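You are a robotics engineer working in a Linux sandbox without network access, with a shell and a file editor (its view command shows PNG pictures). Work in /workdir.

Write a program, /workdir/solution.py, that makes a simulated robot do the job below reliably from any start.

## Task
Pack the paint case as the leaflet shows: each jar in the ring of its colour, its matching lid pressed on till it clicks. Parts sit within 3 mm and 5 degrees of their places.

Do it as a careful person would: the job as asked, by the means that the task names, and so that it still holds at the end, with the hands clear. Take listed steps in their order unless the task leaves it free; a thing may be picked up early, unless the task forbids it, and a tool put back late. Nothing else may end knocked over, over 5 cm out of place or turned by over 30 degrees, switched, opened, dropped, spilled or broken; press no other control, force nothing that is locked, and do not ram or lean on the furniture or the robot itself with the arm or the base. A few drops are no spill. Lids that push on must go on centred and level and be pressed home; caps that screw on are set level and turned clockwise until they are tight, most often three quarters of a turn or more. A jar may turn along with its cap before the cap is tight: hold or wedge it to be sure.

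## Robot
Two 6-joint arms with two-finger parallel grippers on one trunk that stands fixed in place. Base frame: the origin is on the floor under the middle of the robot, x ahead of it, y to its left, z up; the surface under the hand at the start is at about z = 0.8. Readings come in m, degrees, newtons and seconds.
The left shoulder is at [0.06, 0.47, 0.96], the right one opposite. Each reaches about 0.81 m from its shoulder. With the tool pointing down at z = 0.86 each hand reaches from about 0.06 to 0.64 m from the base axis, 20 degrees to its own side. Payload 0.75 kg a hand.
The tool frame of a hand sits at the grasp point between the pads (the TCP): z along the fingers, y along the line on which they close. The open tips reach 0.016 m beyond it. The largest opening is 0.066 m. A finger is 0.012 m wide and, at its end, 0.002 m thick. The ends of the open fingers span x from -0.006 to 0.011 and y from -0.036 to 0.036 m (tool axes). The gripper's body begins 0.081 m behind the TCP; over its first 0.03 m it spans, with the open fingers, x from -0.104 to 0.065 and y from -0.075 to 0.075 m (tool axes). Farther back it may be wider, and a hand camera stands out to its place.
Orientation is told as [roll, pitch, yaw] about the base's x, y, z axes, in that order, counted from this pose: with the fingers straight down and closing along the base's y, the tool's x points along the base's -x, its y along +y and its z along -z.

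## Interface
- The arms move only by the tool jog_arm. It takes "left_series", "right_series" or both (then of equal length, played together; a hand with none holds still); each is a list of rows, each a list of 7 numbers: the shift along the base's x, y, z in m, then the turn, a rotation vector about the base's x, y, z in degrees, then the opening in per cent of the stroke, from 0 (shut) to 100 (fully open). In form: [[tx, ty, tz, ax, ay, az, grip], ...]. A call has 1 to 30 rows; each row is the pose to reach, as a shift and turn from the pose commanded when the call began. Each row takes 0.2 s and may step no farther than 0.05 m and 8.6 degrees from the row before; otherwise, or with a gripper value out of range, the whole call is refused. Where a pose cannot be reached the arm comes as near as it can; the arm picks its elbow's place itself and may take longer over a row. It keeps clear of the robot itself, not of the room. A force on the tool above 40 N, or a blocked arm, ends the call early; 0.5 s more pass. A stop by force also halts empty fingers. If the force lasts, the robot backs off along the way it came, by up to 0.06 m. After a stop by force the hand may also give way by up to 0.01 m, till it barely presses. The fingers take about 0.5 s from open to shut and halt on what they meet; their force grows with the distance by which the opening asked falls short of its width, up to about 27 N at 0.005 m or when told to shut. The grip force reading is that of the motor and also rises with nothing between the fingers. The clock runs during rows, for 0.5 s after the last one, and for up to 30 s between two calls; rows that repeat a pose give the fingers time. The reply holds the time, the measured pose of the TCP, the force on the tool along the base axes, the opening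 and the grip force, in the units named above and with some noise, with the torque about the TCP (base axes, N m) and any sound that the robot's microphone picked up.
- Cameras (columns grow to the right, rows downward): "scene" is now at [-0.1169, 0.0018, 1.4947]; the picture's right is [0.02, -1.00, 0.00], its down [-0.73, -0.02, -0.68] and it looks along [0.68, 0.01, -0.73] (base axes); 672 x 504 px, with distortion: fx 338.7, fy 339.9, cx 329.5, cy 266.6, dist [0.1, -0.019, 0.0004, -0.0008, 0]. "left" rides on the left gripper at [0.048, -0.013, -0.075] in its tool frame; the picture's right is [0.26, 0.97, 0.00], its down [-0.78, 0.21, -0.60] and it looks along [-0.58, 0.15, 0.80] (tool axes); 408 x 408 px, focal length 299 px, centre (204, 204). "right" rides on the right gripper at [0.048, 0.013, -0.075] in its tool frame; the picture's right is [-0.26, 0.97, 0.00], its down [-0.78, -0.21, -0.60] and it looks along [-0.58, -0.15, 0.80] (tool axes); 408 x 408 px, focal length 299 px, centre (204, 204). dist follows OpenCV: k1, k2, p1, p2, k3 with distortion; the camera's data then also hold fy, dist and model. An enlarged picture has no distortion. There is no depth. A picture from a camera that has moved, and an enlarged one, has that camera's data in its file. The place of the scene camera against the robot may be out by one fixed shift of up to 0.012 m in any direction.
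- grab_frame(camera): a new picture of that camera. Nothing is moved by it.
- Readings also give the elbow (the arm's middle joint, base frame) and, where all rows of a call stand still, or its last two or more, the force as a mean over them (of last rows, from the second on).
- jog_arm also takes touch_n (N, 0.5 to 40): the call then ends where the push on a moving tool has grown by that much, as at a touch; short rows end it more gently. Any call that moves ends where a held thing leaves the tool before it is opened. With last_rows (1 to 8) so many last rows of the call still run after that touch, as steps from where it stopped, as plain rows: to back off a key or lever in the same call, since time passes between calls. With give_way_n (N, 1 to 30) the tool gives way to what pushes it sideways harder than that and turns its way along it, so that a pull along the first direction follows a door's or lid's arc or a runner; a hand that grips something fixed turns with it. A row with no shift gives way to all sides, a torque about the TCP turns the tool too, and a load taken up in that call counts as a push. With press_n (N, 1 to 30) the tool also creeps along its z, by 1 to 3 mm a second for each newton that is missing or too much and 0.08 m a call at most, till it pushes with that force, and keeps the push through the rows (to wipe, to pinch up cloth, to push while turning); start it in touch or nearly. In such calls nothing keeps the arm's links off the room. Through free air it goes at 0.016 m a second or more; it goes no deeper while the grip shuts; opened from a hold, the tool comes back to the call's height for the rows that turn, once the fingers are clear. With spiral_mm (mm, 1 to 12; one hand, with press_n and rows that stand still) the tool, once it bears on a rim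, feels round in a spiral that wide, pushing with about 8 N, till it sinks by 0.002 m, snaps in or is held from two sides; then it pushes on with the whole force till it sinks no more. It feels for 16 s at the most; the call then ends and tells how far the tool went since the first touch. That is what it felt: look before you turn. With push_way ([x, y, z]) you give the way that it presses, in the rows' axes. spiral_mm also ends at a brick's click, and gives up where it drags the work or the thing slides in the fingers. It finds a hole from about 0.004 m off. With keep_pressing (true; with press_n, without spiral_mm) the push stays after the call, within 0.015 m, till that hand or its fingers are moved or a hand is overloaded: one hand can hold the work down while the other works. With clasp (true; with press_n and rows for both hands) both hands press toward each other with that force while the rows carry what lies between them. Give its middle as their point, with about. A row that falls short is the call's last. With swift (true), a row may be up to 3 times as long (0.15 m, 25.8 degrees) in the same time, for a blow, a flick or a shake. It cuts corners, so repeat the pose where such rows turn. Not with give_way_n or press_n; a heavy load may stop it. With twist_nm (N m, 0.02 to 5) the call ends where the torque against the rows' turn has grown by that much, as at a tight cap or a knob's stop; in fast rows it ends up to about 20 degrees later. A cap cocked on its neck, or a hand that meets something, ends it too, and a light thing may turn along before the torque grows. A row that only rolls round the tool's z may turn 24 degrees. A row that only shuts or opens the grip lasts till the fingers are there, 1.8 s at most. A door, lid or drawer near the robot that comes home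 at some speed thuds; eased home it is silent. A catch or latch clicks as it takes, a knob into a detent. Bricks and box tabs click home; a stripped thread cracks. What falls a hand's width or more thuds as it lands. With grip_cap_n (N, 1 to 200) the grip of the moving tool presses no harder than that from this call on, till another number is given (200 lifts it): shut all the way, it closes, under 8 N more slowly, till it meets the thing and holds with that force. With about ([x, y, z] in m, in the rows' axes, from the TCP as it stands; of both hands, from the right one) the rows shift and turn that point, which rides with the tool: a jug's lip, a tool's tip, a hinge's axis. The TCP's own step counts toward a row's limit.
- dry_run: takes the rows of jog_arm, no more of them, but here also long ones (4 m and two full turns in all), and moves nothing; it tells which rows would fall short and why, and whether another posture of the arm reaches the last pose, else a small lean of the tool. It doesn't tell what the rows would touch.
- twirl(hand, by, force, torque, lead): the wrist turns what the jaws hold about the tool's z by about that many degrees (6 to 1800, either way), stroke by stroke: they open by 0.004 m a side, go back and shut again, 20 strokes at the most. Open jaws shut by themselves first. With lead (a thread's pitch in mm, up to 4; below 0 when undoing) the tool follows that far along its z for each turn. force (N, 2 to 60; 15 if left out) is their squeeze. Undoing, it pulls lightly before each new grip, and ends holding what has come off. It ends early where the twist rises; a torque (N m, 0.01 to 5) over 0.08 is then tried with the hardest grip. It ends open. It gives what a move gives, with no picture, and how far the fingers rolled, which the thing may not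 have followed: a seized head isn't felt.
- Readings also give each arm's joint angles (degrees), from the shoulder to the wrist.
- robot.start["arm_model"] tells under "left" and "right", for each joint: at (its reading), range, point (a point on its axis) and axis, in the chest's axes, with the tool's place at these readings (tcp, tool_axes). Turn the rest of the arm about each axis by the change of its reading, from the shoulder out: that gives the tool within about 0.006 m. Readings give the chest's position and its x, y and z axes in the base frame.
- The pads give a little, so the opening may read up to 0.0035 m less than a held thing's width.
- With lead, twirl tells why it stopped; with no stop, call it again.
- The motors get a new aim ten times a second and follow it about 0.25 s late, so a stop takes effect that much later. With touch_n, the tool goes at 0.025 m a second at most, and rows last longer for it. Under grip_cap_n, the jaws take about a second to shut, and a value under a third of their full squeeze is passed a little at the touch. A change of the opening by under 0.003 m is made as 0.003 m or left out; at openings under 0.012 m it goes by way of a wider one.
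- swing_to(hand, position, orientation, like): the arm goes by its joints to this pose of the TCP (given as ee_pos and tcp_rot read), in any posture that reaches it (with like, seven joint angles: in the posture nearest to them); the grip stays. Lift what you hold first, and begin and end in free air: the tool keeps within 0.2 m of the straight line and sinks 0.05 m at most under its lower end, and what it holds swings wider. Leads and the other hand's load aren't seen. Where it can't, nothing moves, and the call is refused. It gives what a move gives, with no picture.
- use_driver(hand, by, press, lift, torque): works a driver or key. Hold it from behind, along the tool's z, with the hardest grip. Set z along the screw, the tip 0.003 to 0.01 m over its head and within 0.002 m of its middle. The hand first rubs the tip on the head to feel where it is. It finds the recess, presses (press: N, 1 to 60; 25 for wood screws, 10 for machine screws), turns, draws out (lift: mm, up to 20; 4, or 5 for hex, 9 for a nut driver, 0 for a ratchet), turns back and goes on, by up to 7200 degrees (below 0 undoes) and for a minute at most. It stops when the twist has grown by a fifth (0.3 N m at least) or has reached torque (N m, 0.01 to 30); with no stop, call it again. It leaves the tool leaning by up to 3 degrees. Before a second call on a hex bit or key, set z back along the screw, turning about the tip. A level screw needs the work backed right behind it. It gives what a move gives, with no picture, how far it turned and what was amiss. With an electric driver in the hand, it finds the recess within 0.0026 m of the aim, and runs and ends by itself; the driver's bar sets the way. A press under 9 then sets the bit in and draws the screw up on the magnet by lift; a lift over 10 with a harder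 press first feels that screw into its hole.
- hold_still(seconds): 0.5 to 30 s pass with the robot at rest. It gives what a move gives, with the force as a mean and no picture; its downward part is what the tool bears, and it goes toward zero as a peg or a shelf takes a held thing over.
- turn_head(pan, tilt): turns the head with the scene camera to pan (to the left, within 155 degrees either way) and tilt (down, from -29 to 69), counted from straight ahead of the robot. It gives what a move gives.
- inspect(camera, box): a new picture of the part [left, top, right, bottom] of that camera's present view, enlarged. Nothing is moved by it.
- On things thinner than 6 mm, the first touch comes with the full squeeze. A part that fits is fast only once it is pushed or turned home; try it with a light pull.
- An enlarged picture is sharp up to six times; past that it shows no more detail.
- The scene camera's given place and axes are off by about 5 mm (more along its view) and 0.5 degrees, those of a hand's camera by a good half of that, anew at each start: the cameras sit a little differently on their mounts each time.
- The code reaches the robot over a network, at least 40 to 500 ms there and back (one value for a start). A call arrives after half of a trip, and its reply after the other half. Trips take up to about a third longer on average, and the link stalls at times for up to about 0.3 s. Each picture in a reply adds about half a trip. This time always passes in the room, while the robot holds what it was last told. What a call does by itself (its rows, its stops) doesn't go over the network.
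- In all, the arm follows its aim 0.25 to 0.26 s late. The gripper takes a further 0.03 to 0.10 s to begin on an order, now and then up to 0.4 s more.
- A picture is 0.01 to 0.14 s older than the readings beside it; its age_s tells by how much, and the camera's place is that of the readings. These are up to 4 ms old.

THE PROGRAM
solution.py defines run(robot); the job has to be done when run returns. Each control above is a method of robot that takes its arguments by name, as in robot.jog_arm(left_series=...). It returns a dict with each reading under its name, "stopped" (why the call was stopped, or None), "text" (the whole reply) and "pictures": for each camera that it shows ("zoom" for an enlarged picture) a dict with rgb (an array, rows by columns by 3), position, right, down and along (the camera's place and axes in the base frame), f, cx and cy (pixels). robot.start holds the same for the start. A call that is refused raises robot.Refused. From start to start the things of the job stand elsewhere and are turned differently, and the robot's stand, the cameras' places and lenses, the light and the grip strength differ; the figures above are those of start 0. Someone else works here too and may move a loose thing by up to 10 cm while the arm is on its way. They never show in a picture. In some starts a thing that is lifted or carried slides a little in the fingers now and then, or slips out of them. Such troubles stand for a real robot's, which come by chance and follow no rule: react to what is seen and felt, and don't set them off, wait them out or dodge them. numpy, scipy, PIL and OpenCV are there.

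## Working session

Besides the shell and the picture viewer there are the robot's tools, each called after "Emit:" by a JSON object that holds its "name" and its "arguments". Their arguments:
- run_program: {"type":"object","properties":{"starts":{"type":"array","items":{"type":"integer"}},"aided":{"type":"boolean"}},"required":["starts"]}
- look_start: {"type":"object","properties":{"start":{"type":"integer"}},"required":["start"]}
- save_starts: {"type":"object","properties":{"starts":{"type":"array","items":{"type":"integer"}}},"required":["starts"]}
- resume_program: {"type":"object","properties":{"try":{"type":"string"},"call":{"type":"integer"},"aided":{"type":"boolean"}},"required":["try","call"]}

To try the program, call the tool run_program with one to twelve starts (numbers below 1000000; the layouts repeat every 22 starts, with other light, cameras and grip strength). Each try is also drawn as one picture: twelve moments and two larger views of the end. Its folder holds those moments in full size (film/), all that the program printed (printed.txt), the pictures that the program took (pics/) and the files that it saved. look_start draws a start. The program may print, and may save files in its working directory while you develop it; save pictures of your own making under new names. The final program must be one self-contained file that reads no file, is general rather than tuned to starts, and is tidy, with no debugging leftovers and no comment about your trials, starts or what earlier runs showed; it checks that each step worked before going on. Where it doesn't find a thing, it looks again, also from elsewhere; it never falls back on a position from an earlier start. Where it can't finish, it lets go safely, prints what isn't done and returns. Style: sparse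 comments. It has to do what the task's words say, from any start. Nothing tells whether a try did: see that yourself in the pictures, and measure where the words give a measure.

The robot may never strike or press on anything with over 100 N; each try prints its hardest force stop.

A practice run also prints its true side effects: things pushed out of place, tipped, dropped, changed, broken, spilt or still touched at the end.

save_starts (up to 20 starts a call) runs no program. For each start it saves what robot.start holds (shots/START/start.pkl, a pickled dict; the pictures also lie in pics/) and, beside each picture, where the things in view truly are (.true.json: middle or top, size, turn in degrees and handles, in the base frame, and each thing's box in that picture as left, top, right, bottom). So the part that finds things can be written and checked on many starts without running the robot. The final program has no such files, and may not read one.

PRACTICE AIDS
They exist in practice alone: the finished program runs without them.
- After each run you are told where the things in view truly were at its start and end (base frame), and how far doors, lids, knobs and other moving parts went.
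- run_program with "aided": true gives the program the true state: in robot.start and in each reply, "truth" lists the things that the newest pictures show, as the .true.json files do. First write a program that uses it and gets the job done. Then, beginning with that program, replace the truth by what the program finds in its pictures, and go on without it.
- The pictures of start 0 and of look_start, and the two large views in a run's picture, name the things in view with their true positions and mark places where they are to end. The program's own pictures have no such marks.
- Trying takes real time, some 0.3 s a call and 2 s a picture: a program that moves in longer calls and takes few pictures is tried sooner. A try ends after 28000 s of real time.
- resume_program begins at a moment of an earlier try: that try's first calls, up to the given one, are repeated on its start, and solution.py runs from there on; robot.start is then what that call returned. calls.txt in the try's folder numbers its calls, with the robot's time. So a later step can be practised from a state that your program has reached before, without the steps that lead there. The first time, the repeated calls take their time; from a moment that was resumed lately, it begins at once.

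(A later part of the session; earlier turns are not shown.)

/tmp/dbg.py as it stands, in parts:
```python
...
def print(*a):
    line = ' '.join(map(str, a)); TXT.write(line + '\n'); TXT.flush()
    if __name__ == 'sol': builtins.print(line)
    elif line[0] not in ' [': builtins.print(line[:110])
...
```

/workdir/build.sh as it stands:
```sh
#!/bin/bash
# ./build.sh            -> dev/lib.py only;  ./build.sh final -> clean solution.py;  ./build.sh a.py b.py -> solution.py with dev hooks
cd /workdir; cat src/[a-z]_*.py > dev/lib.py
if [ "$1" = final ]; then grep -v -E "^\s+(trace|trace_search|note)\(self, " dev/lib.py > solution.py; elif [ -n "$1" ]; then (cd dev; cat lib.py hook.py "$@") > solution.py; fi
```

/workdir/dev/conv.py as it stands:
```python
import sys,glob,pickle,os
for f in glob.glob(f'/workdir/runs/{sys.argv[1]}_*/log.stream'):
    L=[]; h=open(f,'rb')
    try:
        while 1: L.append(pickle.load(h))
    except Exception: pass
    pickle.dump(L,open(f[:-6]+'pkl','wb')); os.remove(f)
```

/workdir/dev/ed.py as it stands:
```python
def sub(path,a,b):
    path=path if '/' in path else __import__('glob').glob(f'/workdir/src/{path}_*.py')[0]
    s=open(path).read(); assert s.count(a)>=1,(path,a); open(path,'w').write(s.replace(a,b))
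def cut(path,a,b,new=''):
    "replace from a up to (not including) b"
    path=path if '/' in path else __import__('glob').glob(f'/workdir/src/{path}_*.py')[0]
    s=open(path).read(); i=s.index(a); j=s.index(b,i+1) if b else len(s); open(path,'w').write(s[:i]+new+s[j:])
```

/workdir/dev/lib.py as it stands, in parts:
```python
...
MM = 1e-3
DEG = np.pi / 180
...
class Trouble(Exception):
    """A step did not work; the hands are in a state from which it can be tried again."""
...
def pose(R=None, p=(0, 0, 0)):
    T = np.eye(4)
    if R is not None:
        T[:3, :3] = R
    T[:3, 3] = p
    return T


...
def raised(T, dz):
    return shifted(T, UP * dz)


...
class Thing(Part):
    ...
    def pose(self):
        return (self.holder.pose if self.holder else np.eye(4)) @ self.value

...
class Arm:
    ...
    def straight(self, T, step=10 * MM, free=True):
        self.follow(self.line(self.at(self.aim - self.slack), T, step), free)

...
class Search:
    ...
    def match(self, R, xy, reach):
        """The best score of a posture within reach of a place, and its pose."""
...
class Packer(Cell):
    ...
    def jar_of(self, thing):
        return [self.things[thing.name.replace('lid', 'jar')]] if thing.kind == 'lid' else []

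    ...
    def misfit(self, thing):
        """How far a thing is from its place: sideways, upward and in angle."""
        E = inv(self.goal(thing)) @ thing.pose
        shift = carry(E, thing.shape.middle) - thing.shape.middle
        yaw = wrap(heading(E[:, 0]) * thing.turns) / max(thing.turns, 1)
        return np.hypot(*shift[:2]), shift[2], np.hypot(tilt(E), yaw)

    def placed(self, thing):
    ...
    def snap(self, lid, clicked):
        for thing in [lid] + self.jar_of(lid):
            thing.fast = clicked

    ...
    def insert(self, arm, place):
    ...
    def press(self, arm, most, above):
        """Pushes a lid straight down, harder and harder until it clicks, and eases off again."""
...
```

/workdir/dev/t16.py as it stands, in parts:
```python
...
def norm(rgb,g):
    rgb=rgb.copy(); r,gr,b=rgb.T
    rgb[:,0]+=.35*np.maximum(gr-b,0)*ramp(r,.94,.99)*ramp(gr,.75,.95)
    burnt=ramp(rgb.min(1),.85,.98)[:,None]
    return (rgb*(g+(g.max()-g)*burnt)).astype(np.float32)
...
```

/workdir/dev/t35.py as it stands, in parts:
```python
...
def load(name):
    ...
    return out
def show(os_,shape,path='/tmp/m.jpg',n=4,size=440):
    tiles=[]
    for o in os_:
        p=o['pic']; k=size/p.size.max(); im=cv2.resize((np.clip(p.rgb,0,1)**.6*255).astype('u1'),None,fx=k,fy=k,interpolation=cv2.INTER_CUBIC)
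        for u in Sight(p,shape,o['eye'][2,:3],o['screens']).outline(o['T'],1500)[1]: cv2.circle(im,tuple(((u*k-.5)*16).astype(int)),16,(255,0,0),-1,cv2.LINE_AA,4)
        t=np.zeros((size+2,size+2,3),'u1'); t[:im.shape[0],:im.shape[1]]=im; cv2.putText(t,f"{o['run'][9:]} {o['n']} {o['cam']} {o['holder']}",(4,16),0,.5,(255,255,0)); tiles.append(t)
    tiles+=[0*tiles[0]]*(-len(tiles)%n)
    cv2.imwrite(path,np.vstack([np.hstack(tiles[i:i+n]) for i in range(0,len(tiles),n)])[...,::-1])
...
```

```bash
cd /workdir; python3 - <<'EOF'
import glob,re,collections,numpy as np
np.set_printoptions(precision=1,suppress=True,linewidth=170)
D=collections.defaultdict(list)
for f in sorted(glob.glob('runs/02[2-7]_*/log.txt')):
    for l in open(f):
        m=re.match(r'\s*\[(\d+)\] press  F (\d+) above (\S+) drift \[(.*?)\] read \[(.*?)\] (\w+)',l)
        if m:
            d=np.array(m[4].split(),float); r=np.array(m[5].split(','),float)
            D[int(m[2])].append([np.hypot(*d[:2]),np.linalg.norm(r),r[2],np.linalg.norm(d[3:])])
for k in sorted(D):
    a=np.array(D[k]); print(k,len(a),'drift,|F|,Fz,turn mean',a.mean(0),'max',a.max(0))
EOF
grep -E "review .* lid" runs/027_start337/log.txt | cut -c1-140; grep -h -E "review (blue|green|black) lid" runs/027_*/log.txt | sed 's/[][]/ /g' | awk '{printf "%s:%s ", $3,$7}'
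```

```text
3 94 drift,|F|,Fz,turn mean [ 0.4 11.7  8.8  0.2] max [ 1.6 19.9 13.1  0.5]
7 94 drift,|F|,Fz,turn mean [ 0.7 15.2 13.1  0.3] max [ 2.1 21.  16.7  0.7]
11 94 drift,|F|,Fz,turn mean [ 1.  17.8 16.3  0.3] max [ 2.5 23.  19.9  0.7]
15 76 drift,|F|,Fz,turn mean [ 1.1 20.8 19.9  0.3] max [ 3.2 26.7 23.3  0.9]
19 30 drift,|F|,Fz,turn mean [ 0.8 23.3 22.6  0.2] max [ 2.  27.2 25.8  0.4]
23 3 drift,|F|,Fz,turn mean [ 1.5 27.6 26.9  0.3] max [ 1.7 30.4 29.3  0.3]
  [580] review yellow lid [-0.12  0.15  0.41  2.6   0.46  0.  ] true@580 [-0.63  0.06 -0.3 ] tilt 0
  [580] review red lid [-0.54  0.2  -0.53  4.06  0.55  0.  ] true@580 [-0.43 -1.3  -0.3 ] tilt 0
  [580] review green lid [-0.12 -0.23  0.48  2.72  1.22  0.  ] 
  [580] review blue lid [-0.2  -0.12  1.86  0.15 -0.04  0.  ] 
  [580] review white lid [0.07 0.1  0.72 3.31 0.85 0.  ] true@580 [ 0.2  -0.69 -0.3 ] tilt 0
  [580] review black lid [-0.68 -0.28  0.36  2.58  0.34  0.  ] 
green:0.04 blue:0.88 black:1.05 green:0.53 blue:-0.11 black:-0.04 green:0.57 blue:0.22 black:0.6 green:0.35 blue:0.82 black:1.27 green:4.04 blue:0.75 black:0.8 green:0.92 blue:0.69 black:-0.2 green:0.2 blue:0.2 black:0.99 green:0.48 blue:1.86 black:0.36 
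```

```bash
cd /workdir; grep -E "green lid" runs/027_start324/log.txt | cut -c1-150 | tail -12; cat > dev/endpic.py <<'EOF'
import sys,glob,os,cv2,numpy as np
ims=[]
for run in sys.argv[1:]:
    fs=sorted(glob.glob(f'/workdir/runs/{run}/pics/*_zoom.png'),key=lambda f:int(os.path.basename(f).split('_')[0]))
    im=cv2.imread(fs[-1]); h,w=im.shape[:2]; im=im[int(h*.22):int(h*.80),int(w*.06):int(w*.94)]
    im=cv2.resize(im,(960,int(960*im.shape[0]/im.shape[1])),interpolation=cv2.INTER_CUBIC)
    cv2.putText(im,run,(4,20),0,.7,(0,255,255),2); ims.append(im)
if len(ims)%2: ims.append(ims[0]*0)
cv2.imwrite('/tmp/m.jpg',np.vstack([np.hstack(ims[i:i+2]) for i in range(0,len(ims),2)]),[1,92])
EOF
python3 dev/endpic.py 027_start324 027_start337 028_start1024 028_start1022
```

```text
[723] fetch green lid left cost 0.2 lean 0 pinch [0. 0. 8.] tilt 1 stops 1 t=1431 clock=1171
  [731] grasp green lid [ 0.8  -0.52 -0.03 -0.17 -0.08 -0.13] lean 0 z 0.8089
  [734] deliver green lid cost 0.0 stop 0 w 36.9 
  [741] ready green lid [-0.68  2.17 12.54 -0.    0.2   0.  ] lean 1
  [742] peck green lid 9 ok [ 0.07 -0.54  5.73 -0.09  0.15  0.  ]
  [743] press green lid F 3 above 3.3 drift [-0.01  0.2  -2.4  -0.    0.   -0.  ] read [4.1, -5.4, 5.7] False 
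  [744] press green lid F 7 above 1.4 drift [-0.11  0.4  -4.3  -0.04 -0.14 -0.01] read [0.6, 0.6, 10.7] False 
  [745] press green lid F 11 above 0.0 drift [-0.01  0.2  -5.69  0.01 -0.22 -0.11] read [-1.6, 3.0, 14.2] True 
  [749] placed green lid [-0.15 -0.07  0.63  0.7   0.84  0.  ] 
  [831] review green lid [ 1.98 -4.52  4.04 -1.33 -5.3   0.  ] 
```

View /tmp/m.jpg

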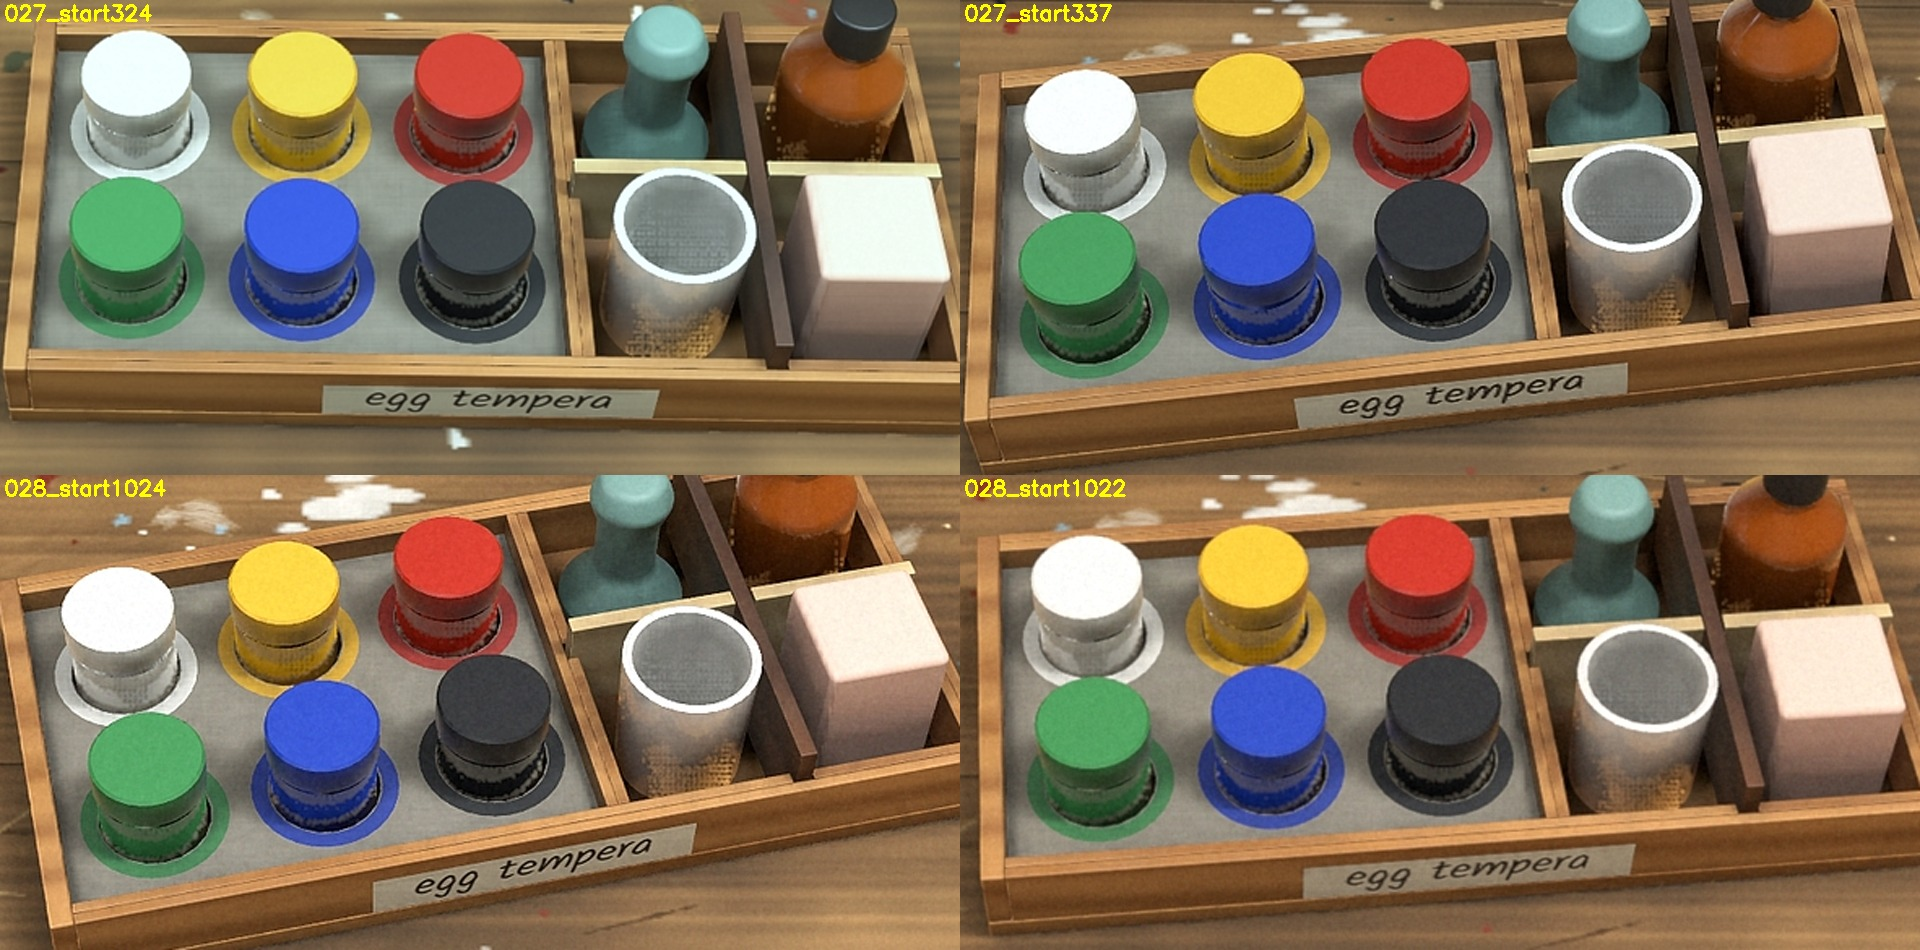

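```bash
cd /workdir; python3 - <<'EOF'
import sys; sys.path.insert(0,'/workdir/dev')
from ed import sub,cut
sub('e','self.checked, self.handled, self.fast = False, False, False','self.checked, self.handled, self.clicked, self.fast = False, False, False, False')
sub('j','''        if thing.kind == 'lid':
            return aside < 3 * MM and above < 6 * MM and askew < 9 * DEG
''','''        if thing.kind == 'lid':
            return aside < 8 * MM if thing.clicked else aside < 3 * MM and above < 6 * MM and askew < 9 * DEG
''')
sub('j',"return thing.fast and thing.known and self.misfit(thing)[0] < 8 * MM","return thing.fast and self.placed(thing)")
sub('j','''        for thing in [lid] + self.jar_of(lid):
            thing.fast = clicked
''','''        lid.clicked = self.jar_of(lid)[0].fast = clicked
''')
sub('j',"arm.load, arm.hold, thing.handled, thing.fast = thing, arm.width, True, False","arm.load, arm.hold, thing.handled, thing.clicked, thing.fast = thing, arm.width, True, False, False")
sub('j',"self.press(arm, 11, lambda: self.misfit(thing)[1])","self.press(arm, 0, 11, lambda: self.misfit(thing)[1])")
sub('j','''    def press(self, arm, most, above):
        """Pushes a lid straight down, harder and harder until it clicks, and eases off again."""
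''','''    def press(self, arm, least, most, above):
        """Pushes a lid straight down, harder and harder until it clicks, and eases off; tells if it bore the push."""
''')
sub('j',"            if arm.clicked or above() < -3.5 * MM:\n","            if arm.clicked and force > least or above() < -3.5 * MM:\n")
sub('j','''            if reply['stopped']:
                return
        aim = arm.q + relaxed
''','''            if reply['stopped']:
                return force > least
        aim = arm.q + relaxed
''')
sub('j','''        arm.slack = relaxed

''','''        arm.slack = relaxed
        return above() > -3.5 * MM

''')
sub('j','"""Presses a lid that lies on its jar with the shut fingertips."""','"""Presses a lid on its jar firmly with the shut fingertips: a click alone does not prove that it is home."""')
sub('j','''        arm.clicked = False
        arm.straight(raised(T, -1 * MM), 2 * MM, free=False)
        self.press(arm, 39, lambda: arm.pose[2, 3] - T[2, 3] + 4 * MM)
        arm.straight(raised(arm.pose, 30 * MM), 6 * MM)
        self.snap(lid, arm.clicked)
''','''        arm.clicked = lid.clicked
        arm.straight(raised(T, -1 * MM), 2 * MM, free=False)
        borne = self.press(arm, 23, 39, lambda: arm.pose[2, 3] - T[2, 3] + 4 * MM)
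        self.snap(lid, arm.clicked)
        lid.fast = borne and lid.clicked
        arm.straight(raised(arm.pose, 30 * MM), 6 * MM)
''')
sub('j',"raise Trouble(f'the {lid.name} has not clicked')","raise Trouble(f'the {lid.name} is not pressed home')")
sub('i',"covered = thing.holder is self.case and any(arm.load for arm in self.arms)","held_down = thing.holder is self.case and (thing.fast or any(arm.load for arm in self.arms))")
sub('i',"and not covered:","and not held_down:")
EOF
grep -n "held_down\|\.fast\|clicked" src/*.py | cut -c1-170; grep -h -E "press  F" runs/02[2-7]_*/log.txt | awk '{print $6}' | sort -n | head -3;  grep -h -E "press  F" runs/02[2-7]_*/log.txt | grep True | awk '{print $6}' | sort -n | awk '{a[NR]=$1} END{print a[1],a[int(NR/2)],a[NR]}'
```

```text
src/e_belief.py:69:        self.checked, self.handled, self.clicked, self.fast = False, False, False, False
src/f_arm.py:52:        self.load, self.hold, self.clicked = None, None, False
src/f_arm.py:62:        self.clicked |= any(sound in reply.get('text', '') for sound in ('snap', 'click'))
src/i_cell.py:116:            held_down = thing.holder is self.case and (thing.fast or any(arm.load for arm in self.arms))
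src/i_cell.py:117:            if (share < .68 or odd) and not held_down:
src/j_job.py:72:            return aside < 8 * MM if thing.clicked else aside < 3 * MM and above < 6 * MM and askew < 9 * DEG
src/j_job.py:78:            return thing.fast and self.placed(thing)
src/j_job.py:79:        return thing.fast or self.placed(thing)
src/j_job.py:81:    def snap(self, lid, clicked):
src/j_job.py:82:        lid.clicked = self.jar_of(lid)[0].fast = clicked
src/j_job.py:248:        arm.load, arm.hold, thing.handled, thing.clicked, thing.fast = thing, arm.width, True, False, False
src/j_job.py:310:        arm.clicked = False
src/j_job.py:330:            self.snap(thing, arm.clicked)
src/j_job.py:351:                if not stuck or arm.clicked:
src/j_job.py:398:            if arm.clicked and force > least or above() < -3.5 * MM:
src/j_job.py:428:        arm.clicked = lid.clicked
src/j_job.py:431:        self.snap(lid, arm.clicked)
src/j_job.py:432:        lid.fast = borne and lid.clicked
src/j_job.py:437:        if not lid.fast:
src/j_job.py:516:                    thing.fast = self.done(thing)
src/j_job.py:517:                if thing.holder in self.arms or thing.kind == 'divider' and not thing.fast:
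src/j_job.py:530:        packed = [t for t in self.known() if t.holder is self.case and (t.kind == 'lid' or not t.fast)]
0.0
0.4
0.4
0.0 3.0 6.1
```

```bash
cd /workdir; sed -n 392,442p src/j_job.py; ./build.sh opt.py; rm -rf /tmp/src_032; cp -r src /tmp/src_032
```

```text
                self.carry_to(arm, shifted(raised(place(), height * MM), -drift), free=True)

    def press(self, arm, least, most, above):
        """Pushes a lid straight down, harder and harder until it clicks, and eases off; tells if it bore the push."""
        start, lead, relaxed = arm.pose, np.zeros(6), arm.give(1)
        for force in range(3, most + 1, 4):
            if arm.clicked and force > least or above() < -3.5 * MM:
                break
            upright = arm.solve(raised(start, arm.pose[2, 3] - start[2, 3]))[0]
            lead += .6 * (upright - arm.q)
            aim = upright + lead + arm.give(force)
            reply = arm.jog([(arm.aim + aim) / 2, aim])
            note(self, 'press', arm.load, arm, force, above(), start, reply)
            if reply['stopped']:
                return force > least
        aim = arm.q + relaxed
        arm.jog([arm.aim + (aim - arm.aim) * k / 3 for k in (1, 2, 3)])
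        arm.slack = relaxed
        return above() > -3.5 * MM

    def press_home(self, lid):
        """Presses a lid on its jar firmly with the shut fingertips: a click alone does not prove that it is home."""
        top = carry(lid.pose, UP * lid.shape.hi[2])
        turns = [pointing(yaw, lean) for yaw in np.arange(24) * np.pi / 12 for lean in np.arange(5) * 11 * DEG]
        tools = np.array([pose(R, top - R @ FINGERTIP) for R in turns])
        terrain = self.terrain(lid, *self.jar_of(lid))
        costs = np.array([ease(arm, tools, 0, terrain, TABLE) for arm in self.arms]) + reluctance(lid, tools)
        a, k = np.unravel_index(costs.argmin(), costs.shape)
        arm, R = self.arms[a], turns[k]
        self.park(self.other(arm))
        arm.grip = 0
        self.hover(arm, raised(tools[k], 25 * MM))
        self.look(arm, lid)
        T = pose(R, carry(lid.pose, UP * lid.shape.hi[2]) - R @ FINGERTIP)
        for _ in range(2):
            arm.follow(arm.run_up(raised(T, 5 * MM), -UP, 8 * MM))
        arm.clicked = lid.clicked
        arm.straight(raised(T, -1 * MM), 2 * MM, free=False)
        borne = self.press(arm, 23, 39, lambda: arm.pose[2, 3] - T[2, 3] + 4 * MM)
        self.snap(lid, arm.clicked)
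        lid.fast = borne and lid.clicked
        arm.straight(raised(arm.pose, 30 * MM), 6 * MM)
        lid.loosen(1 * MM, 2 * DEG)
        self.look(arm, lid)
        note(self, 'pressed', lid, arm)
        if not lid.fast:
            lid.shunned.append(T)
            raise Trouble(f'the {lid.name} is not pressed home')

    def release(self, arm, holder):
        thing = arm.load
```

Emit:
{"name": "run_program", "arguments": {"starts": [1024,337,440,441,442,443,448,449], "aided": true}}

```text
start 1024: the program ran to its end; ended at 1183 s after 709 calls; force stops 0; side effects: none; picture: runs/032_start1024/film.png
truly, at the start (base frame, m): beech paint case middle [0.396, -0.039, 0.817], turned -78.0 degrees; white pigment jar middle [0.375, 0.339, 0.831], turned -91.0 degrees; yellow pigment jar middle [0.444, 0.266, 0.831], turned -91.0 degrees; red pigment jar middle [0.455, 0.441, 0.831], turned 172.0 degrees; green pigment jar middle [0.46, 0.178, 0.831], turned 133.0 degrees; blue pigment jar middle [0.362, 0.431, 0.831], turned 67.0 degrees; black pigment jar middle [0.445, 0.338, 0.831], turned -91.0 degrees; pale divider middle [0.414, -0.326, 0.828], turned -88.0 degrees; dark divider middle [0.464, -0.324, 0.828], turned -88.0 degrees; teal stone muller middle [0.393, -0.48, 0.844], turned -33.0 degrees; brown binder bottle middle [0.333, -0.278, 0.851], turned -88.0 degrees; white mixing cup middle [0.316, -0.481, 0.836], turned 114.0 degrees; pink brush soap middle [0.312, -0.388, 0.837], turned 177.0 degrees; white jar lid middle [0.307, 0.413, 0.814], turned -91.0 degrees; yellow jar lid middle [0.265, 0.286, 0.812], turned -13.0 degrees; red jar lid middle [0.353, 0.213, 0.814], turned 16.0 degrees
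truly, at the end (base frame, m): beech paint case middle [0.396, -0.039, 0.817], turned -78.0 degrees; white pigment jar middle [0.402, 0.086, 0.832], turned -119.0 degrees; yellow pigment jar middle [0.414, 0.029, 0.832], turned -121.0 degrees; red pigment jar middle [0.426, -0.028, 0.832], turned 162.0 degrees; green pigment jar middle [0.339, 0.072, 0.832], turned 116.0 degrees; blue pigment jar middle [0.351, 0.016, 0.832], turned 19.0 degrees; black pigment jar middle [0.363, -0.042, 0.832], turned -99.0 degrees; pale divider middle [0.416, -0.131, 0.829], turned -78.0 degrees; dark divider middle [0.415, -0.13, 0.829], turned -168.0 degrees; teal stone muller middle [0.442, -0.093, 0.845], turned -30.0 degrees; brown binder bottle middle [0.455, -0.153, 0.852], turned -76.0 degrees; white mixing cup middle [0.373, -0.106, 0.837], turned -164.0 degrees; pink brush soap middle [0.387, -0.168, 0.838], turned -78.0 degrees; white jar lid middle [0.402, 0.086, 0.852], turned -124.0 degrees; yellow jar lid middle [0.414, 0.029, 0.852], turned 178.0 degrees; red jar lid middle [0.426, -0.028, 0.852], turned -47.0 degrees
the red lid is not where it was
the yellow lid has to be taken in another way
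The case is packed.
END calls 709 t=1268 clock=1183 268540

start 337: the program ran to its end; ended at 965 s after 651 calls; force stops 0; side effects: none; picture: runs/032_start337/film.png
truly, at the start (base frame, m): beech paint case middle [0.409, 0.054, 0.817], turned -82.0 degrees; white pigment jar middle [0.37, 0.434, 0.831], turned -90.0 degrees; yellow pigment jar middle [0.471, 0.354, 0.831], turned 161.0 degrees; red pigment jar middle [0.431, 0.522, 0.831], turned -128.0 degrees; green pigment jar middle [0.513, 0.277, 0.818], turned 94.0 degrees; blue pigment jar middle [0.337, 0.526, 0.831], turned -68.0 degrees; black pigment jar middle [0.466, 0.414, 0.831], turned 8.0 degrees; pale divider middle [0.4, -0.225, 0.828], turned -90.0 degrees; dark divider middle [0.45, -0.225, 0.828], turned -90.0 degrees; teal stone muller middle [0.388, -0.4, 0.841], turned -124.0 degrees; brown binder bottle middle [0.351, -0.176, 0.851], turned -1.0 degrees; white mixing cup middle [0.282, -0.355, 0.836], turned -109.0 degrees; pink brush soap middle [0.288, -0.249, 0.837], turned 142.0 degrees; white jar lid middle [0.267, 0.538, 0.812], turned 76.0 degrees; yellow jar lid middle [0.3, 0.362, 0.814], turned -90.0 degrees; red jar lid middle [0.37, 0.29, 0.814], turned -90.0 degrees
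truly, at the end (base frame, m): beech paint case middle [0.409, 0.054, 0.817], turned -82.0 degrees; white pigment jar middle [0.423, 0.178, 0.832], turned -122.0 degrees; yellow pigment jar middle [0.431, 0.121, 0.832], turned 149.0 degrees; red pigment jar middle [0.439, 0.064, 0.832], turned 179.0 degrees; green pigment jar middle [0.36, 0.169, 0.832], turned 51.0 degrees; blue pigment jar middle [0.368, 0.112, 0.832], turned -133.0 degrees; black pigment jar middle [0.376, 0.054, 0.832], turned -36.0 degrees; pale divider middle [0.422, -0.038, 0.829], turned -82.0 degrees; dark divider middle [0.422, -0.038, 0.829], turned -172.0 degrees; teal stone muller middle [0.452, -0.002, 0.845], turned -24.0 degrees; brown binder bottle middle [0.46, -0.064, 0.852], turned -13.0 degrees; white mixing cup middle [0.382, -0.012, 0.837], turned -71.0 degrees; pink brush soap middle [0.39, -0.074, 0.838], turned -172.0 degrees; white jar lid middle [0.423, 0.178, 0.852], turned 72.0 degrees; yellow jar lid middle [0.431, 0.121, 0.854], turned -119.0 degrees; red jar lid middle [0.439, 0.064, 0.852], turned -119.0 degrees
The case is packed.
END calls 651 t=1106 clock=965 270080

start 440: the program ran to its end; ended at 992 s after 651 calls; force stops 0; side effects: none; picture: runs/032_start440/film.png
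truly, at the start (base frame, m): beech paint case middle [0.47, -0.001, 0.817], turned -96.0 degrees; white pigment jar middle [0.47, 0.384, 0.831], turned -90.0 degrees; yellow pigment jar middle [0.57, 0.323, 0.831], turned -31.0 degrees; red pigment jar middle [0.54, 0.456, 0.831], turned -90.0 degrees; green pigment jar middle [0.603, 0.256, 0.826], turned 166.0 degrees; blue pigment jar middle [0.481, 0.487, 0.831], turned 134.0 degrees; black pigment jar middle [0.526, 0.388, 0.831], turned 139.0 degrees; pale divider middle [0.5, -0.275, 0.828], turned -90.0 degrees; dark divider middle [0.55, -0.275, 0.828], turned -90.0 degrees; teal stone muller middle [0.522, -0.451, 0.841], turned 79.0 degrees; brown binder bottle middle [0.37, -0.243, 0.851], turned -89.0 degrees; white mixing cup middle [0.454, -0.394, 0.836], turned 92.0 degrees; pink brush soap middle [0.459, -0.274, 0.837], turned 171.0 degrees; white jar lid middle [0.395, 0.502, 0.812], turned 68.0 degrees; yellow jar lid middle [0.392, 0.363, 0.814], turned 127.0 degrees; red jar lid middle [0.47, 0.24, 0.814], turned -90.0 degrees
truly, at the end (base frame, m): beech paint case middle [0.47, 0.0, 0.817], turned -96.0 degrees; white pigment jar middle [0.513, 0.116, 0.832], turned -135.0 degrees; yellow pigment jar middle [0.507, 0.058, 0.832], turned -56.0 degrees; red pigment jar middle [0.502, 0.0, 0.832], turned -117.0 degrees; green pigment jar middle [0.45, 0.123, 0.832], turned 64.0 degrees; blue pigment jar middle [0.444, 0.065, 0.832], turned 89.0 degrees; black pigment jar middle [0.438, 0.007, 0.832], turned 93.0 degrees; pale divider middle [0.46, -0.093, 0.829], turned -96.0 degrees; dark divider middle [0.46, -0.093, 0.829], turned 174.0 degrees; teal stone muller middle [0.496,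 -0.066, 0.845], turned 175.0 degrees; brown binder bottle middle [0.491, -0.129, 0.852], turned -75.0 degrees; white mixing cup middle [0.429, -0.059, 0.837], turned 136.0 degrees; pink brush soap middle [0.422, -0.12, 0.838], turned -96.0 degrees; white jar lid middle [0.513, 0.116, 0.852], turned -53.0 degrees; yellow jar lid middle [0.507, 0.058, 0.852], turned 57.0 degrees; red jar lid middle [0.502, 0.0, 0.852], turned -150.0 degrees
The case is packed.
END calls 651 t=1125 clock=992 272916

start 441: the program ran to its end; ended at 1133 s after 791 calls; force stops 0; side effects: none; picture: runs/032_start441/film.png
truly, at the start (base frame, m): beech paint case middle [0.421, 0.057, 0.817], turned -94.0 degrees; white pigment jar middle [0.411, 0.435, 0.831], turned -87.0 degrees; yellow pigment jar middle [0.503, 0.333, 0.831], turned -81.0 degrees; red pigment jar middle [0.506, 0.522, 0.831], turned -4.0 degrees; green pigment jar middle [0.54, 0.268, 0.827], turned 81.0 degrees; blue pigment jar middle [0.407, 0.507, 0.831], turned -87.0 degrees; black pigment jar middle [0.475, 0.418, 0.831], turned 8.0 degrees; pale divider middle [0.45, -0.225, 0.828], turned -90.0 degrees; dark divider middle [0.5, -0.225, 0.828], turned -90.0 degrees; teal stone muller middle [0.509, -0.402, 0.84], turned -107.0 degrees; brown binder bottle middle [0.328, -0.218, 0.851], turned -87.0 degrees; white mixing cup middle [0.351, -0.356, 0.836], turned 56.0 degrees; pink brush soap middle [0.385, -0.243, 0.837], turned 1.0 degrees; white jar lid middle [0.316, 0.504, 0.814], turned 3.0 degrees; yellow jar lid middle [0.345, 0.359, 0.814], turned -87.0 degrees; red jar lid middle [0.419, 0.291, 0.814], turned -87.0 degrees
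truly, at the end (base frame, m): beech paint case middle [0.42, 0.057, 0.817], turned -94.0 degrees; white pigment jar middle [0.459, 0.175, 0.832], turned -131.0 degrees; yellow pigment jar middle [0.456, 0.117, 0.832], turned -115.0 degrees; red pigment jar middle [0.452, 0.06, 0.832], turned -69.0 degrees; green pigment jar middle [0.396, 0.18, 0.832], turned -15.0 degrees; blue pigment jar middle [0.392, 0.122, 0.832], turned -129.0 degrees; black pigment jar middle [0.388, 0.065, 0.832], turned -37.0 degrees; pale divider middle [0.413, -0.036, 0.829], turned -94.0 degrees; dark divider middle [0.413, -0.036, 0.829], turned 176.0 degrees; teal stone muller middle [0.449, -0.008, 0.845], turned 64.0 degrees; brown binder bottle middle [0.446, -0.07, 0.852], turned -81.0 degrees; white mixing cup middle [0.381, -0.003, 0.837], turned 81.0 degrees; pink brush soap middle [0.376, -0.064, 0.838], turned 86.0 degrees; white jar lid middle [0.459, 0.175, 0.852], turned -42.0 degrees; yellow jar lid middle [0.456, 0.117, 0.852], turned -122.0 degrees; red jar lid middle [0.452, 0.06, 0.852], turned -131.0 degrees
the left arm was stopped: stopped in row 10 (left hand): the held thing left the tool; the commanded pose is n
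the green jar is caught on the way down
The case is packed.
END calls 791 t=1274 clock=1133 280284

start 442: the program ran to its end; ended at 1002 s after 619 calls; force stops 0; side effects: none; picture: runs/032_start442/film.png
truly, at the start (base frame, m): beech paint case middle [0.356, -0.051, 0.817], turned -101.0 degrees; white pigment jar middle [0.37, 0.334, 0.831], turned -90.0 degrees; yellow pigment jar middle [0.469, 0.249, 0.831], turned 169.0 degrees; red pigment jar middle [0.46, 0.401, 0.831], turned 55.0 degrees; green pigment jar middle [0.471, 0.189, 0.831], turned -150.0 degrees; blue pigment jar middle [0.37, 0.406, 0.831], turned -90.0 degrees; black pigment jar middle [0.44, 0.334, 0.831], turned -90.0 degrees; pale divider middle [0.422, -0.348, 0.828], turned -91.0 degrees; dark divider middle [0.472, -0.349, 0.828], turned -91.0 degrees; teal stone muller middle [0.372, -0.454, 0.844], turned -49.0 degrees; brown binder bottle middle [0.368, -0.264, 0.851], turned -91.0 degrees; white mixing cup middle [0.237, -0.311, 0.822], turned -101.0 degrees; pink brush soap middle [0.294, -0.466, 0.837], turned 36.0 degrees; white jar lid middle [0.296, 0.446, 0.814], turned 162.0 degrees; yellow jar lid middle [0.3, 0.262, 0.814], turned -90.0 degrees; red jar lid middle [0.37, 0.19, 0.814], turned -90.0 degrees
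truly, at the end (base frame, m): beech paint case middle [0.356, -0.051, 0.817], turned -101.0 degrees; white pigment jar middle [0.409, 0.062, 0.832], turned -130.0 degrees; yellow pigment jar middle [0.399, 0.005, 0.832], turned 148.0 degrees; red pigment jar middle [0.388, -0.052, 0.832], turned 34.0 degrees; green pigment jar middle [0.346, 0.074, 0.832], turned 170.0 degrees; blue pigment jar middle [0.336, 0.017, 0.832], turned -130.0 degrees; black pigment jar middle [0.325, -0.04, 0.832], turned -130.0 degrees; pale divider middle [0.339, -0.142, 0.829], turned -101.0 degrees; dark divider middle [0.338, -0.142, 0.829], turned 169.0 degrees; teal stone muller middle [0.379, -0.118, 0.845], turned 0.0 degrees; brown binder bottle middle [0.367, -0.18, 0.852], turned -81.0 degrees; white mixing cup middle [0.31, -0.105, 0.837], turned -38.0 degrees; pink brush soap middle [0.299, -0.166, 0.838], turned 80.0 degrees; white jar lid middle [0.409, 0.062, 0.852], turned 22.0 degrees; yellow jar lid middle [0.399, 0.005, 0.852], turned -33.0 degrees; red jar lid middle [0.388, -0.052, 0.852], turned -31.0 degrees
The case is packed.
END calls 619 t=1116 clock=1002 261940

start 443: the program ran to its end; ended at 1168 s after 733 calls; force stops 0; side effects: none; picture: runs/032_start443/film.png
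truly, at the start (base frame, m): beech paint case middle [0.478, 0.053, 0.817], turned -88.0 degrees; white pigment jar middle [0.478, 0.424, 0.831], turned -141.0 degrees; yellow pigment jar middle [0.613, 0.362, 0.818], turned 93.0 degrees; red pigment jar middle [0.547, 0.54, 0.831], turned -70.0 degrees; green pigment jar middle [0.54, 0.29, 0.831], turned -90.0 degrees; blue pigment jar middle [0.473, 0.525, 0.831], turned -102.0 degrees; black pigment jar middle [0.613, 0.45, 0.818], turned -87.0 degrees; pale divider middle [0.494, -0.233, 0.828], turned -85.0 degrees; dark divider middle [0.544, -0.229, 0.828], turned -85.0 degrees; teal stone muller middle [0.526, -0.356, 0.844], turned -85.0 degrees; brown binder bottle middle [0.431, -0.158, 0.851], turned -37.0 degrees; white mixing cup middle [0.356, -0.365, 0.832], turned -43.0 degrees; pink brush soap middle [0.35, -0.271, 0.834], turned -83.0 degrees; white jar lid middle [0.384, 0.501, 0.814], turned 24.0 degrees; yellow jar lid middle [0.373, 0.373, 0.814], turned -93.0 degrees; red jar lid middle [0.441, 0.303, 0.814], turned -110.0 degrees
truly, at the end (base frame, m): beech paint case middle [0.478, 0.054, 0.817], turned -88.0 degrees; white pigment jar middle [0.505, 0.175, 0.832], turned -179.0 degrees; yellow pigment jar middle [0.507, 0.117, 0.832], turned 122.0 degrees; red pigment jar middle [0.51, 0.059, 0.832], turned -124.0 degrees; green pigment jar middle [0.442, 0.172, 0.832], turned -118.0 degrees; blue pigment jar middle [0.443, 0.115, 0.832], turned -148.0 degrees; black pigment jar middle [0.445, 0.057, 0.832], turned -9.0 degrees; pale divider middle [0.481, -0.04, 0.829], turned -88.0 degrees; dark divider middle [0.481, -0.039, 0.829], turned -178.0 degrees; teal stone muller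 middle [0.515, -0.008, 0.845], turned -22.0 degrees; brown binder bottle middle [0.518, -0.071, 0.852], turned -35.0 degrees; white mixing cup middle [0.445, -0.01, 0.837], turned -141.0 degrees; pink brush soap middle [0.448, -0.071, 0.838], turned -178.0 degrees; white jar lid middle [0.505, 0.175, 0.852], turned -23.0 degrees; yellow jar lid middle [0.507, 0.117, 0.852], turned -51.0 degrees; red jar lid middle [0.51, 0.059, 0.852], turned -144.0 degrees
The case is packed.
END calls 733 t=1303 clock=1168 261844

start 448: the program ran to its end; ended at 883 s after 627 calls; force stops 0; side effects: none; picture: runs/032_start448/film.png
truly, at the start (base frame, m): beech paint case middle [0.38, 0.01, 0.817], turned -90.0 degrees; white pigment jar middle [0.357, 0.364, 0.831], turned 26.0 degrees; yellow pigment jar middle [0.44, 0.312, 0.831], turned -90.0 degrees; red pigment jar middle [0.427, 0.456, 0.831], turned -90.0 degrees; green pigment jar middle [0.445, 0.206, 0.831], turned -70.0 degrees; blue pigment jar middle [0.37, 0.456, 0.831], turned -90.0 degrees; black pigment jar middle [0.427, 0.399, 0.831], turned -92.0 degrees; pale divider middle [0.388, -0.263, 0.828], turned -86.0 degrees; dark divider middle [0.438, -0.259, 0.828], turned -86.0 degrees; teal stone muller middle [0.458, -0.401, 0.844], turned 155.0 degrees; brown binder bottle middle [0.321, -0.235, 0.851], turned 92.0 degrees; white mixing cup middle [0.276, -0.381, 0.836], turned 82.0 degrees; pink brush soap middle [0.311, -0.303, 0.837], turned -86.0 degrees; white jar lid middle [0.306, 0.482, 0.814], turned -165.0 degrees; yellow jar lid middle [0.3, 0.312, 0.814], turned -90.0 degrees; red jar lid middle [0.376, 0.222, 0.814], turned -167.0 degrees
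truly, at the end (base frame, m): beech paint case middle [0.38, 0.01, 0.817], turned -90.0 degrees; white pigment jar middle [0.412, 0.131, 0.832], turned -5.0 degrees; yellow pigment jar middle [0.413, 0.072, 0.832], turned -120.0 degrees; red pigment jar middle [0.412, 0.015, 0.832], turned -100.0 degrees; green pigment jar middle [0.348, 0.13, 0.832], turned -90.0 degrees; blue pigment jar middle [0.347, 0.073, 0.832], turned -140.0 degrees; black pigment jar middle [0.347, 0.014, 0.832], turned -145.0 degrees; pale divider middle [0.38, -0.084, 0.829], turned -90.0 degrees; dark divider middle [0.379, -0.084, 0.829], turned 180.0 degrees; teal stone muller middle [0.414, -0.052, 0.845], turned -164.0 degrees; brown binder bottle middle [0.416, -0.115, 0.852], turned 88.0 degrees; white mixing cup middle [0.344, -0.052, 0.837], turned 122.0 degrees; pink brush soap middle [0.345, -0.114, 0.838], turned 0.0 degrees; white jar lid middle [0.412, 0.131, 0.852], turned 144.0 degrees; yellow jar lid middle [0.413, 0.072, 0.852], turned -111.0 degrees; red jar lid middle [0.412, 0.015, 0.852], turned 174.0 degrees
the fingers did not close well on the bottle
the bottle is not where it was
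The case is packed.
END calls 627 t=1033 clock=883 273304

start 449: the program ran to its end; ended at 847 s after 607 calls; force stops 0; side effects: none; picture: runs/032_start449/film.png
truly, at the start (base frame, m): beech paint case middle [0.36, -0.041, 0.817], turned -90.0 degrees; white pigment jar middle [0.383, 0.319, 0.831], turned -89.0 degrees; yellow pigment jar middle [0.472, 0.234, 0.831], turned -125.0 degrees; red pigment jar middle [0.451, 0.392, 0.831], turned -89.0 degrees; green pigment jar middle [0.457, 0.176, 0.831], turned -89.0 degrees; blue pigment jar middle [0.381, 0.391, 0.831], turned -89.0 degrees; black pigment jar middle [0.47, 0.313, 0.831], turned 171.0 degrees; pale divider middle [0.423, -0.311, 0.828], turned -90.0 degrees; dark divider middle [0.473, -0.311, 0.828], turned -90.0 degrees; teal stone muller middle [0.444, -0.436, 0.844], turned -90.0 degrees; brown binder bottle middle [0.294, -0.407, 0.851], turned 11.0 degrees; white mixing cup middle [0.377, -0.437, 0.836], turned -149.0 degrees; pink brush soap middle [0.367, -0.353, 0.837], turned 15.0 degrees; white jar lid middle [0.31, 0.415, 0.814], turned 94.0 degrees; yellow jar lid middle [0.315, 0.245, 0.814], turned -89.0 degrees; red jar lid middle [0.356, 0.181, 0.814], turned -94.0 degrees
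truly, at the end (base frame, m): beech paint case middle [0.36, -0.041, 0.817], turned -90.0 degrees; white pigment jar middle [0.391, 0.079, 0.832], turned -118.0 degrees; yellow pigment jar middle [0.391, 0.021, 0.832], turned -162.0 degrees; red pigment jar middle [0.392, -0.036, 0.832], turned -126.0 degrees; green pigment jar middle [0.327, 0.079, 0.832], turned -99.0 degrees; blue pigment jar middle [0.328, 0.02, 0.832], turned -148.0 degrees; black pigment jar middle [0.328, -0.036, 0.832], turned 140.0 degrees; pale divider middle [0.361, -0.134, 0.829], turned -90.0 degrees; dark divider middle [0.36, -0.134, 0.829], turned -180.0 degrees; teal stone muller middle [0.395, -0.102, 0.845], turned -50.0 degrees; brown binder bottle middle [0.395, -0.165, 0.852], turned 41.0 degrees; white mixing cup middle [0.326, -0.103, 0.837], turned -89.0 degrees; pink brush soap middle [0.326, -0.166, 0.838], turned 91.0 degrees; white jar lid middle [0.391, 0.079, 0.852], turned 92.0 degrees; yellow jar lid middle [0.391, 0.021, 0.852], turned -30.0 degrees; red jar lid middle [0.392, -0.036, 0.852], turned -23.0 degrees
The case is packed.
END calls 607 t=1015 clock=847 267848
```

```bash
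cd /workdir; python3 dev/conv.py 032; grep -n "" runs/032_start337/log.txt | sed -n '/fetch yellow lid/,/pressed yellow lid/p' | cut -c1-170; cat > /tmp/ql.py <<'EOF'
import pickle,sys,numpy as np
run,lo,hi,col=sys.argv[1],int(sys.argv[2]),int(sys.argv[3]),sys.argv[4]
L=pickle.load(open(f'/workdir/runs/{run}/log.pkl','rb')); last=None
for i in range(lo,min(hi+1,len(L))):
    n,k,r=L[i]
    t=[t for t in r.get('truth',[]) if col in t['name'] and 'jar' in t['name']]
    a='right' if 'right_series' in k else 'left'
    s=f"{a[0]} {r[a+'_ee_pos']} w {r[a+'_width']} F {r[a+'_wrist_force']}" if a+'_ee_pos' in r and n=='jog_arm' else ''
    cur=[(x['centre'],x['tilt'],x['foot_top_z']) for x in t]
    h=[l for l in r.get('text','').splitlines() if 'heard' in l]
    if len(sys.argv)<6 or cur!=last or h: print(i,n[:4],s,cur,h or '')
    last=cur
EOF
```

```text
173:[561] fetch yellow lid left cost 0.2 lean 0 pinch [0. 0. 8.] tilt 5 stops 1 t=969 clock=834
174:  [568] grasp yellow lid [ 0.02  0.3  -0.75 -0.19 -0.01  0.14] lean 0 z 0.8075
175:  [571] deliver yellow lid cost 0.0 stop 0 w 36.6 
176:  [578] ready yellow lid [-0.1   0.51 10.69 -0.04 -0.18  0.  ] lean 1
177:  [579] peck yellow lid 9 ok [-0.62  0.11  4.66 -0.21  0.33  0.  ]
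178:  [580] press yellow lid F 3 above 2.0 drift [-0.7   0.1  -2.68  0.2   0.08 -0.  ] read [6.5, -5.7, 6.0] False 
179:  [581] press yellow lid F 7 above 1.5 drift [-0.7  -0.1  -3.18  0.2   0.08 -0.01] read [-6.7, 6.0, 10.0] False 
180:  [582] press yellow lid F 11 above -0.2 drift [-0.23 -0.43 -4.89 -0.   -0.13 -0.23] read [2.7, -2.7, 16.0] False 
181:  [586] placed yellow lid [-0.39  0.01  1.51  0.26  0.04  0.  ] true@586 [-0.69 -0.04  1.7 ] tilt 0
182:  [593] press  F 3 above 3.5 drift [-0.01 -0.01 -0.11 -0.14 -0.14 -0.01] read [5.2, -5.7, 11.6] True 
183:  [594] press  F 7 above 3.5 drift [-0.01 -0.01 -0.11 -0.22 -0.21 -0.01] read [8.1, -7.5, 16.0] True 
184:  [595] press  F 11 above 3.4 drift [-0.01  0.09 -0.22 -0.21 -0.06 -0.01] read [2.9, -2.3, 16.4] True 
185:  [596] press  F 15 above 3.4 drift [-0.31  0.3  -0.22 -0.21 -0.06 -0.01] read [-1.9, 1.1, 19.1] True 
186:  [597] press  F 19 above 3.3 drift [-0.28  0.29 -0.28  0.07 -0.21 -0.11] read [1.6, -1.9, 24.3] True 
187:  [598] press  F 23 above 3.2 drift [-0.48  0.49 -0.38  0.07 -0.21 -0.01] read [1.7, -2.1, 28.6] True 
188:  [602] pressed yellow lid [-0.81 -0.36  1.85  0.17  0.08  0.  ] true@602 [-0.82 -1.04  1.7 ] tilt 0
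```

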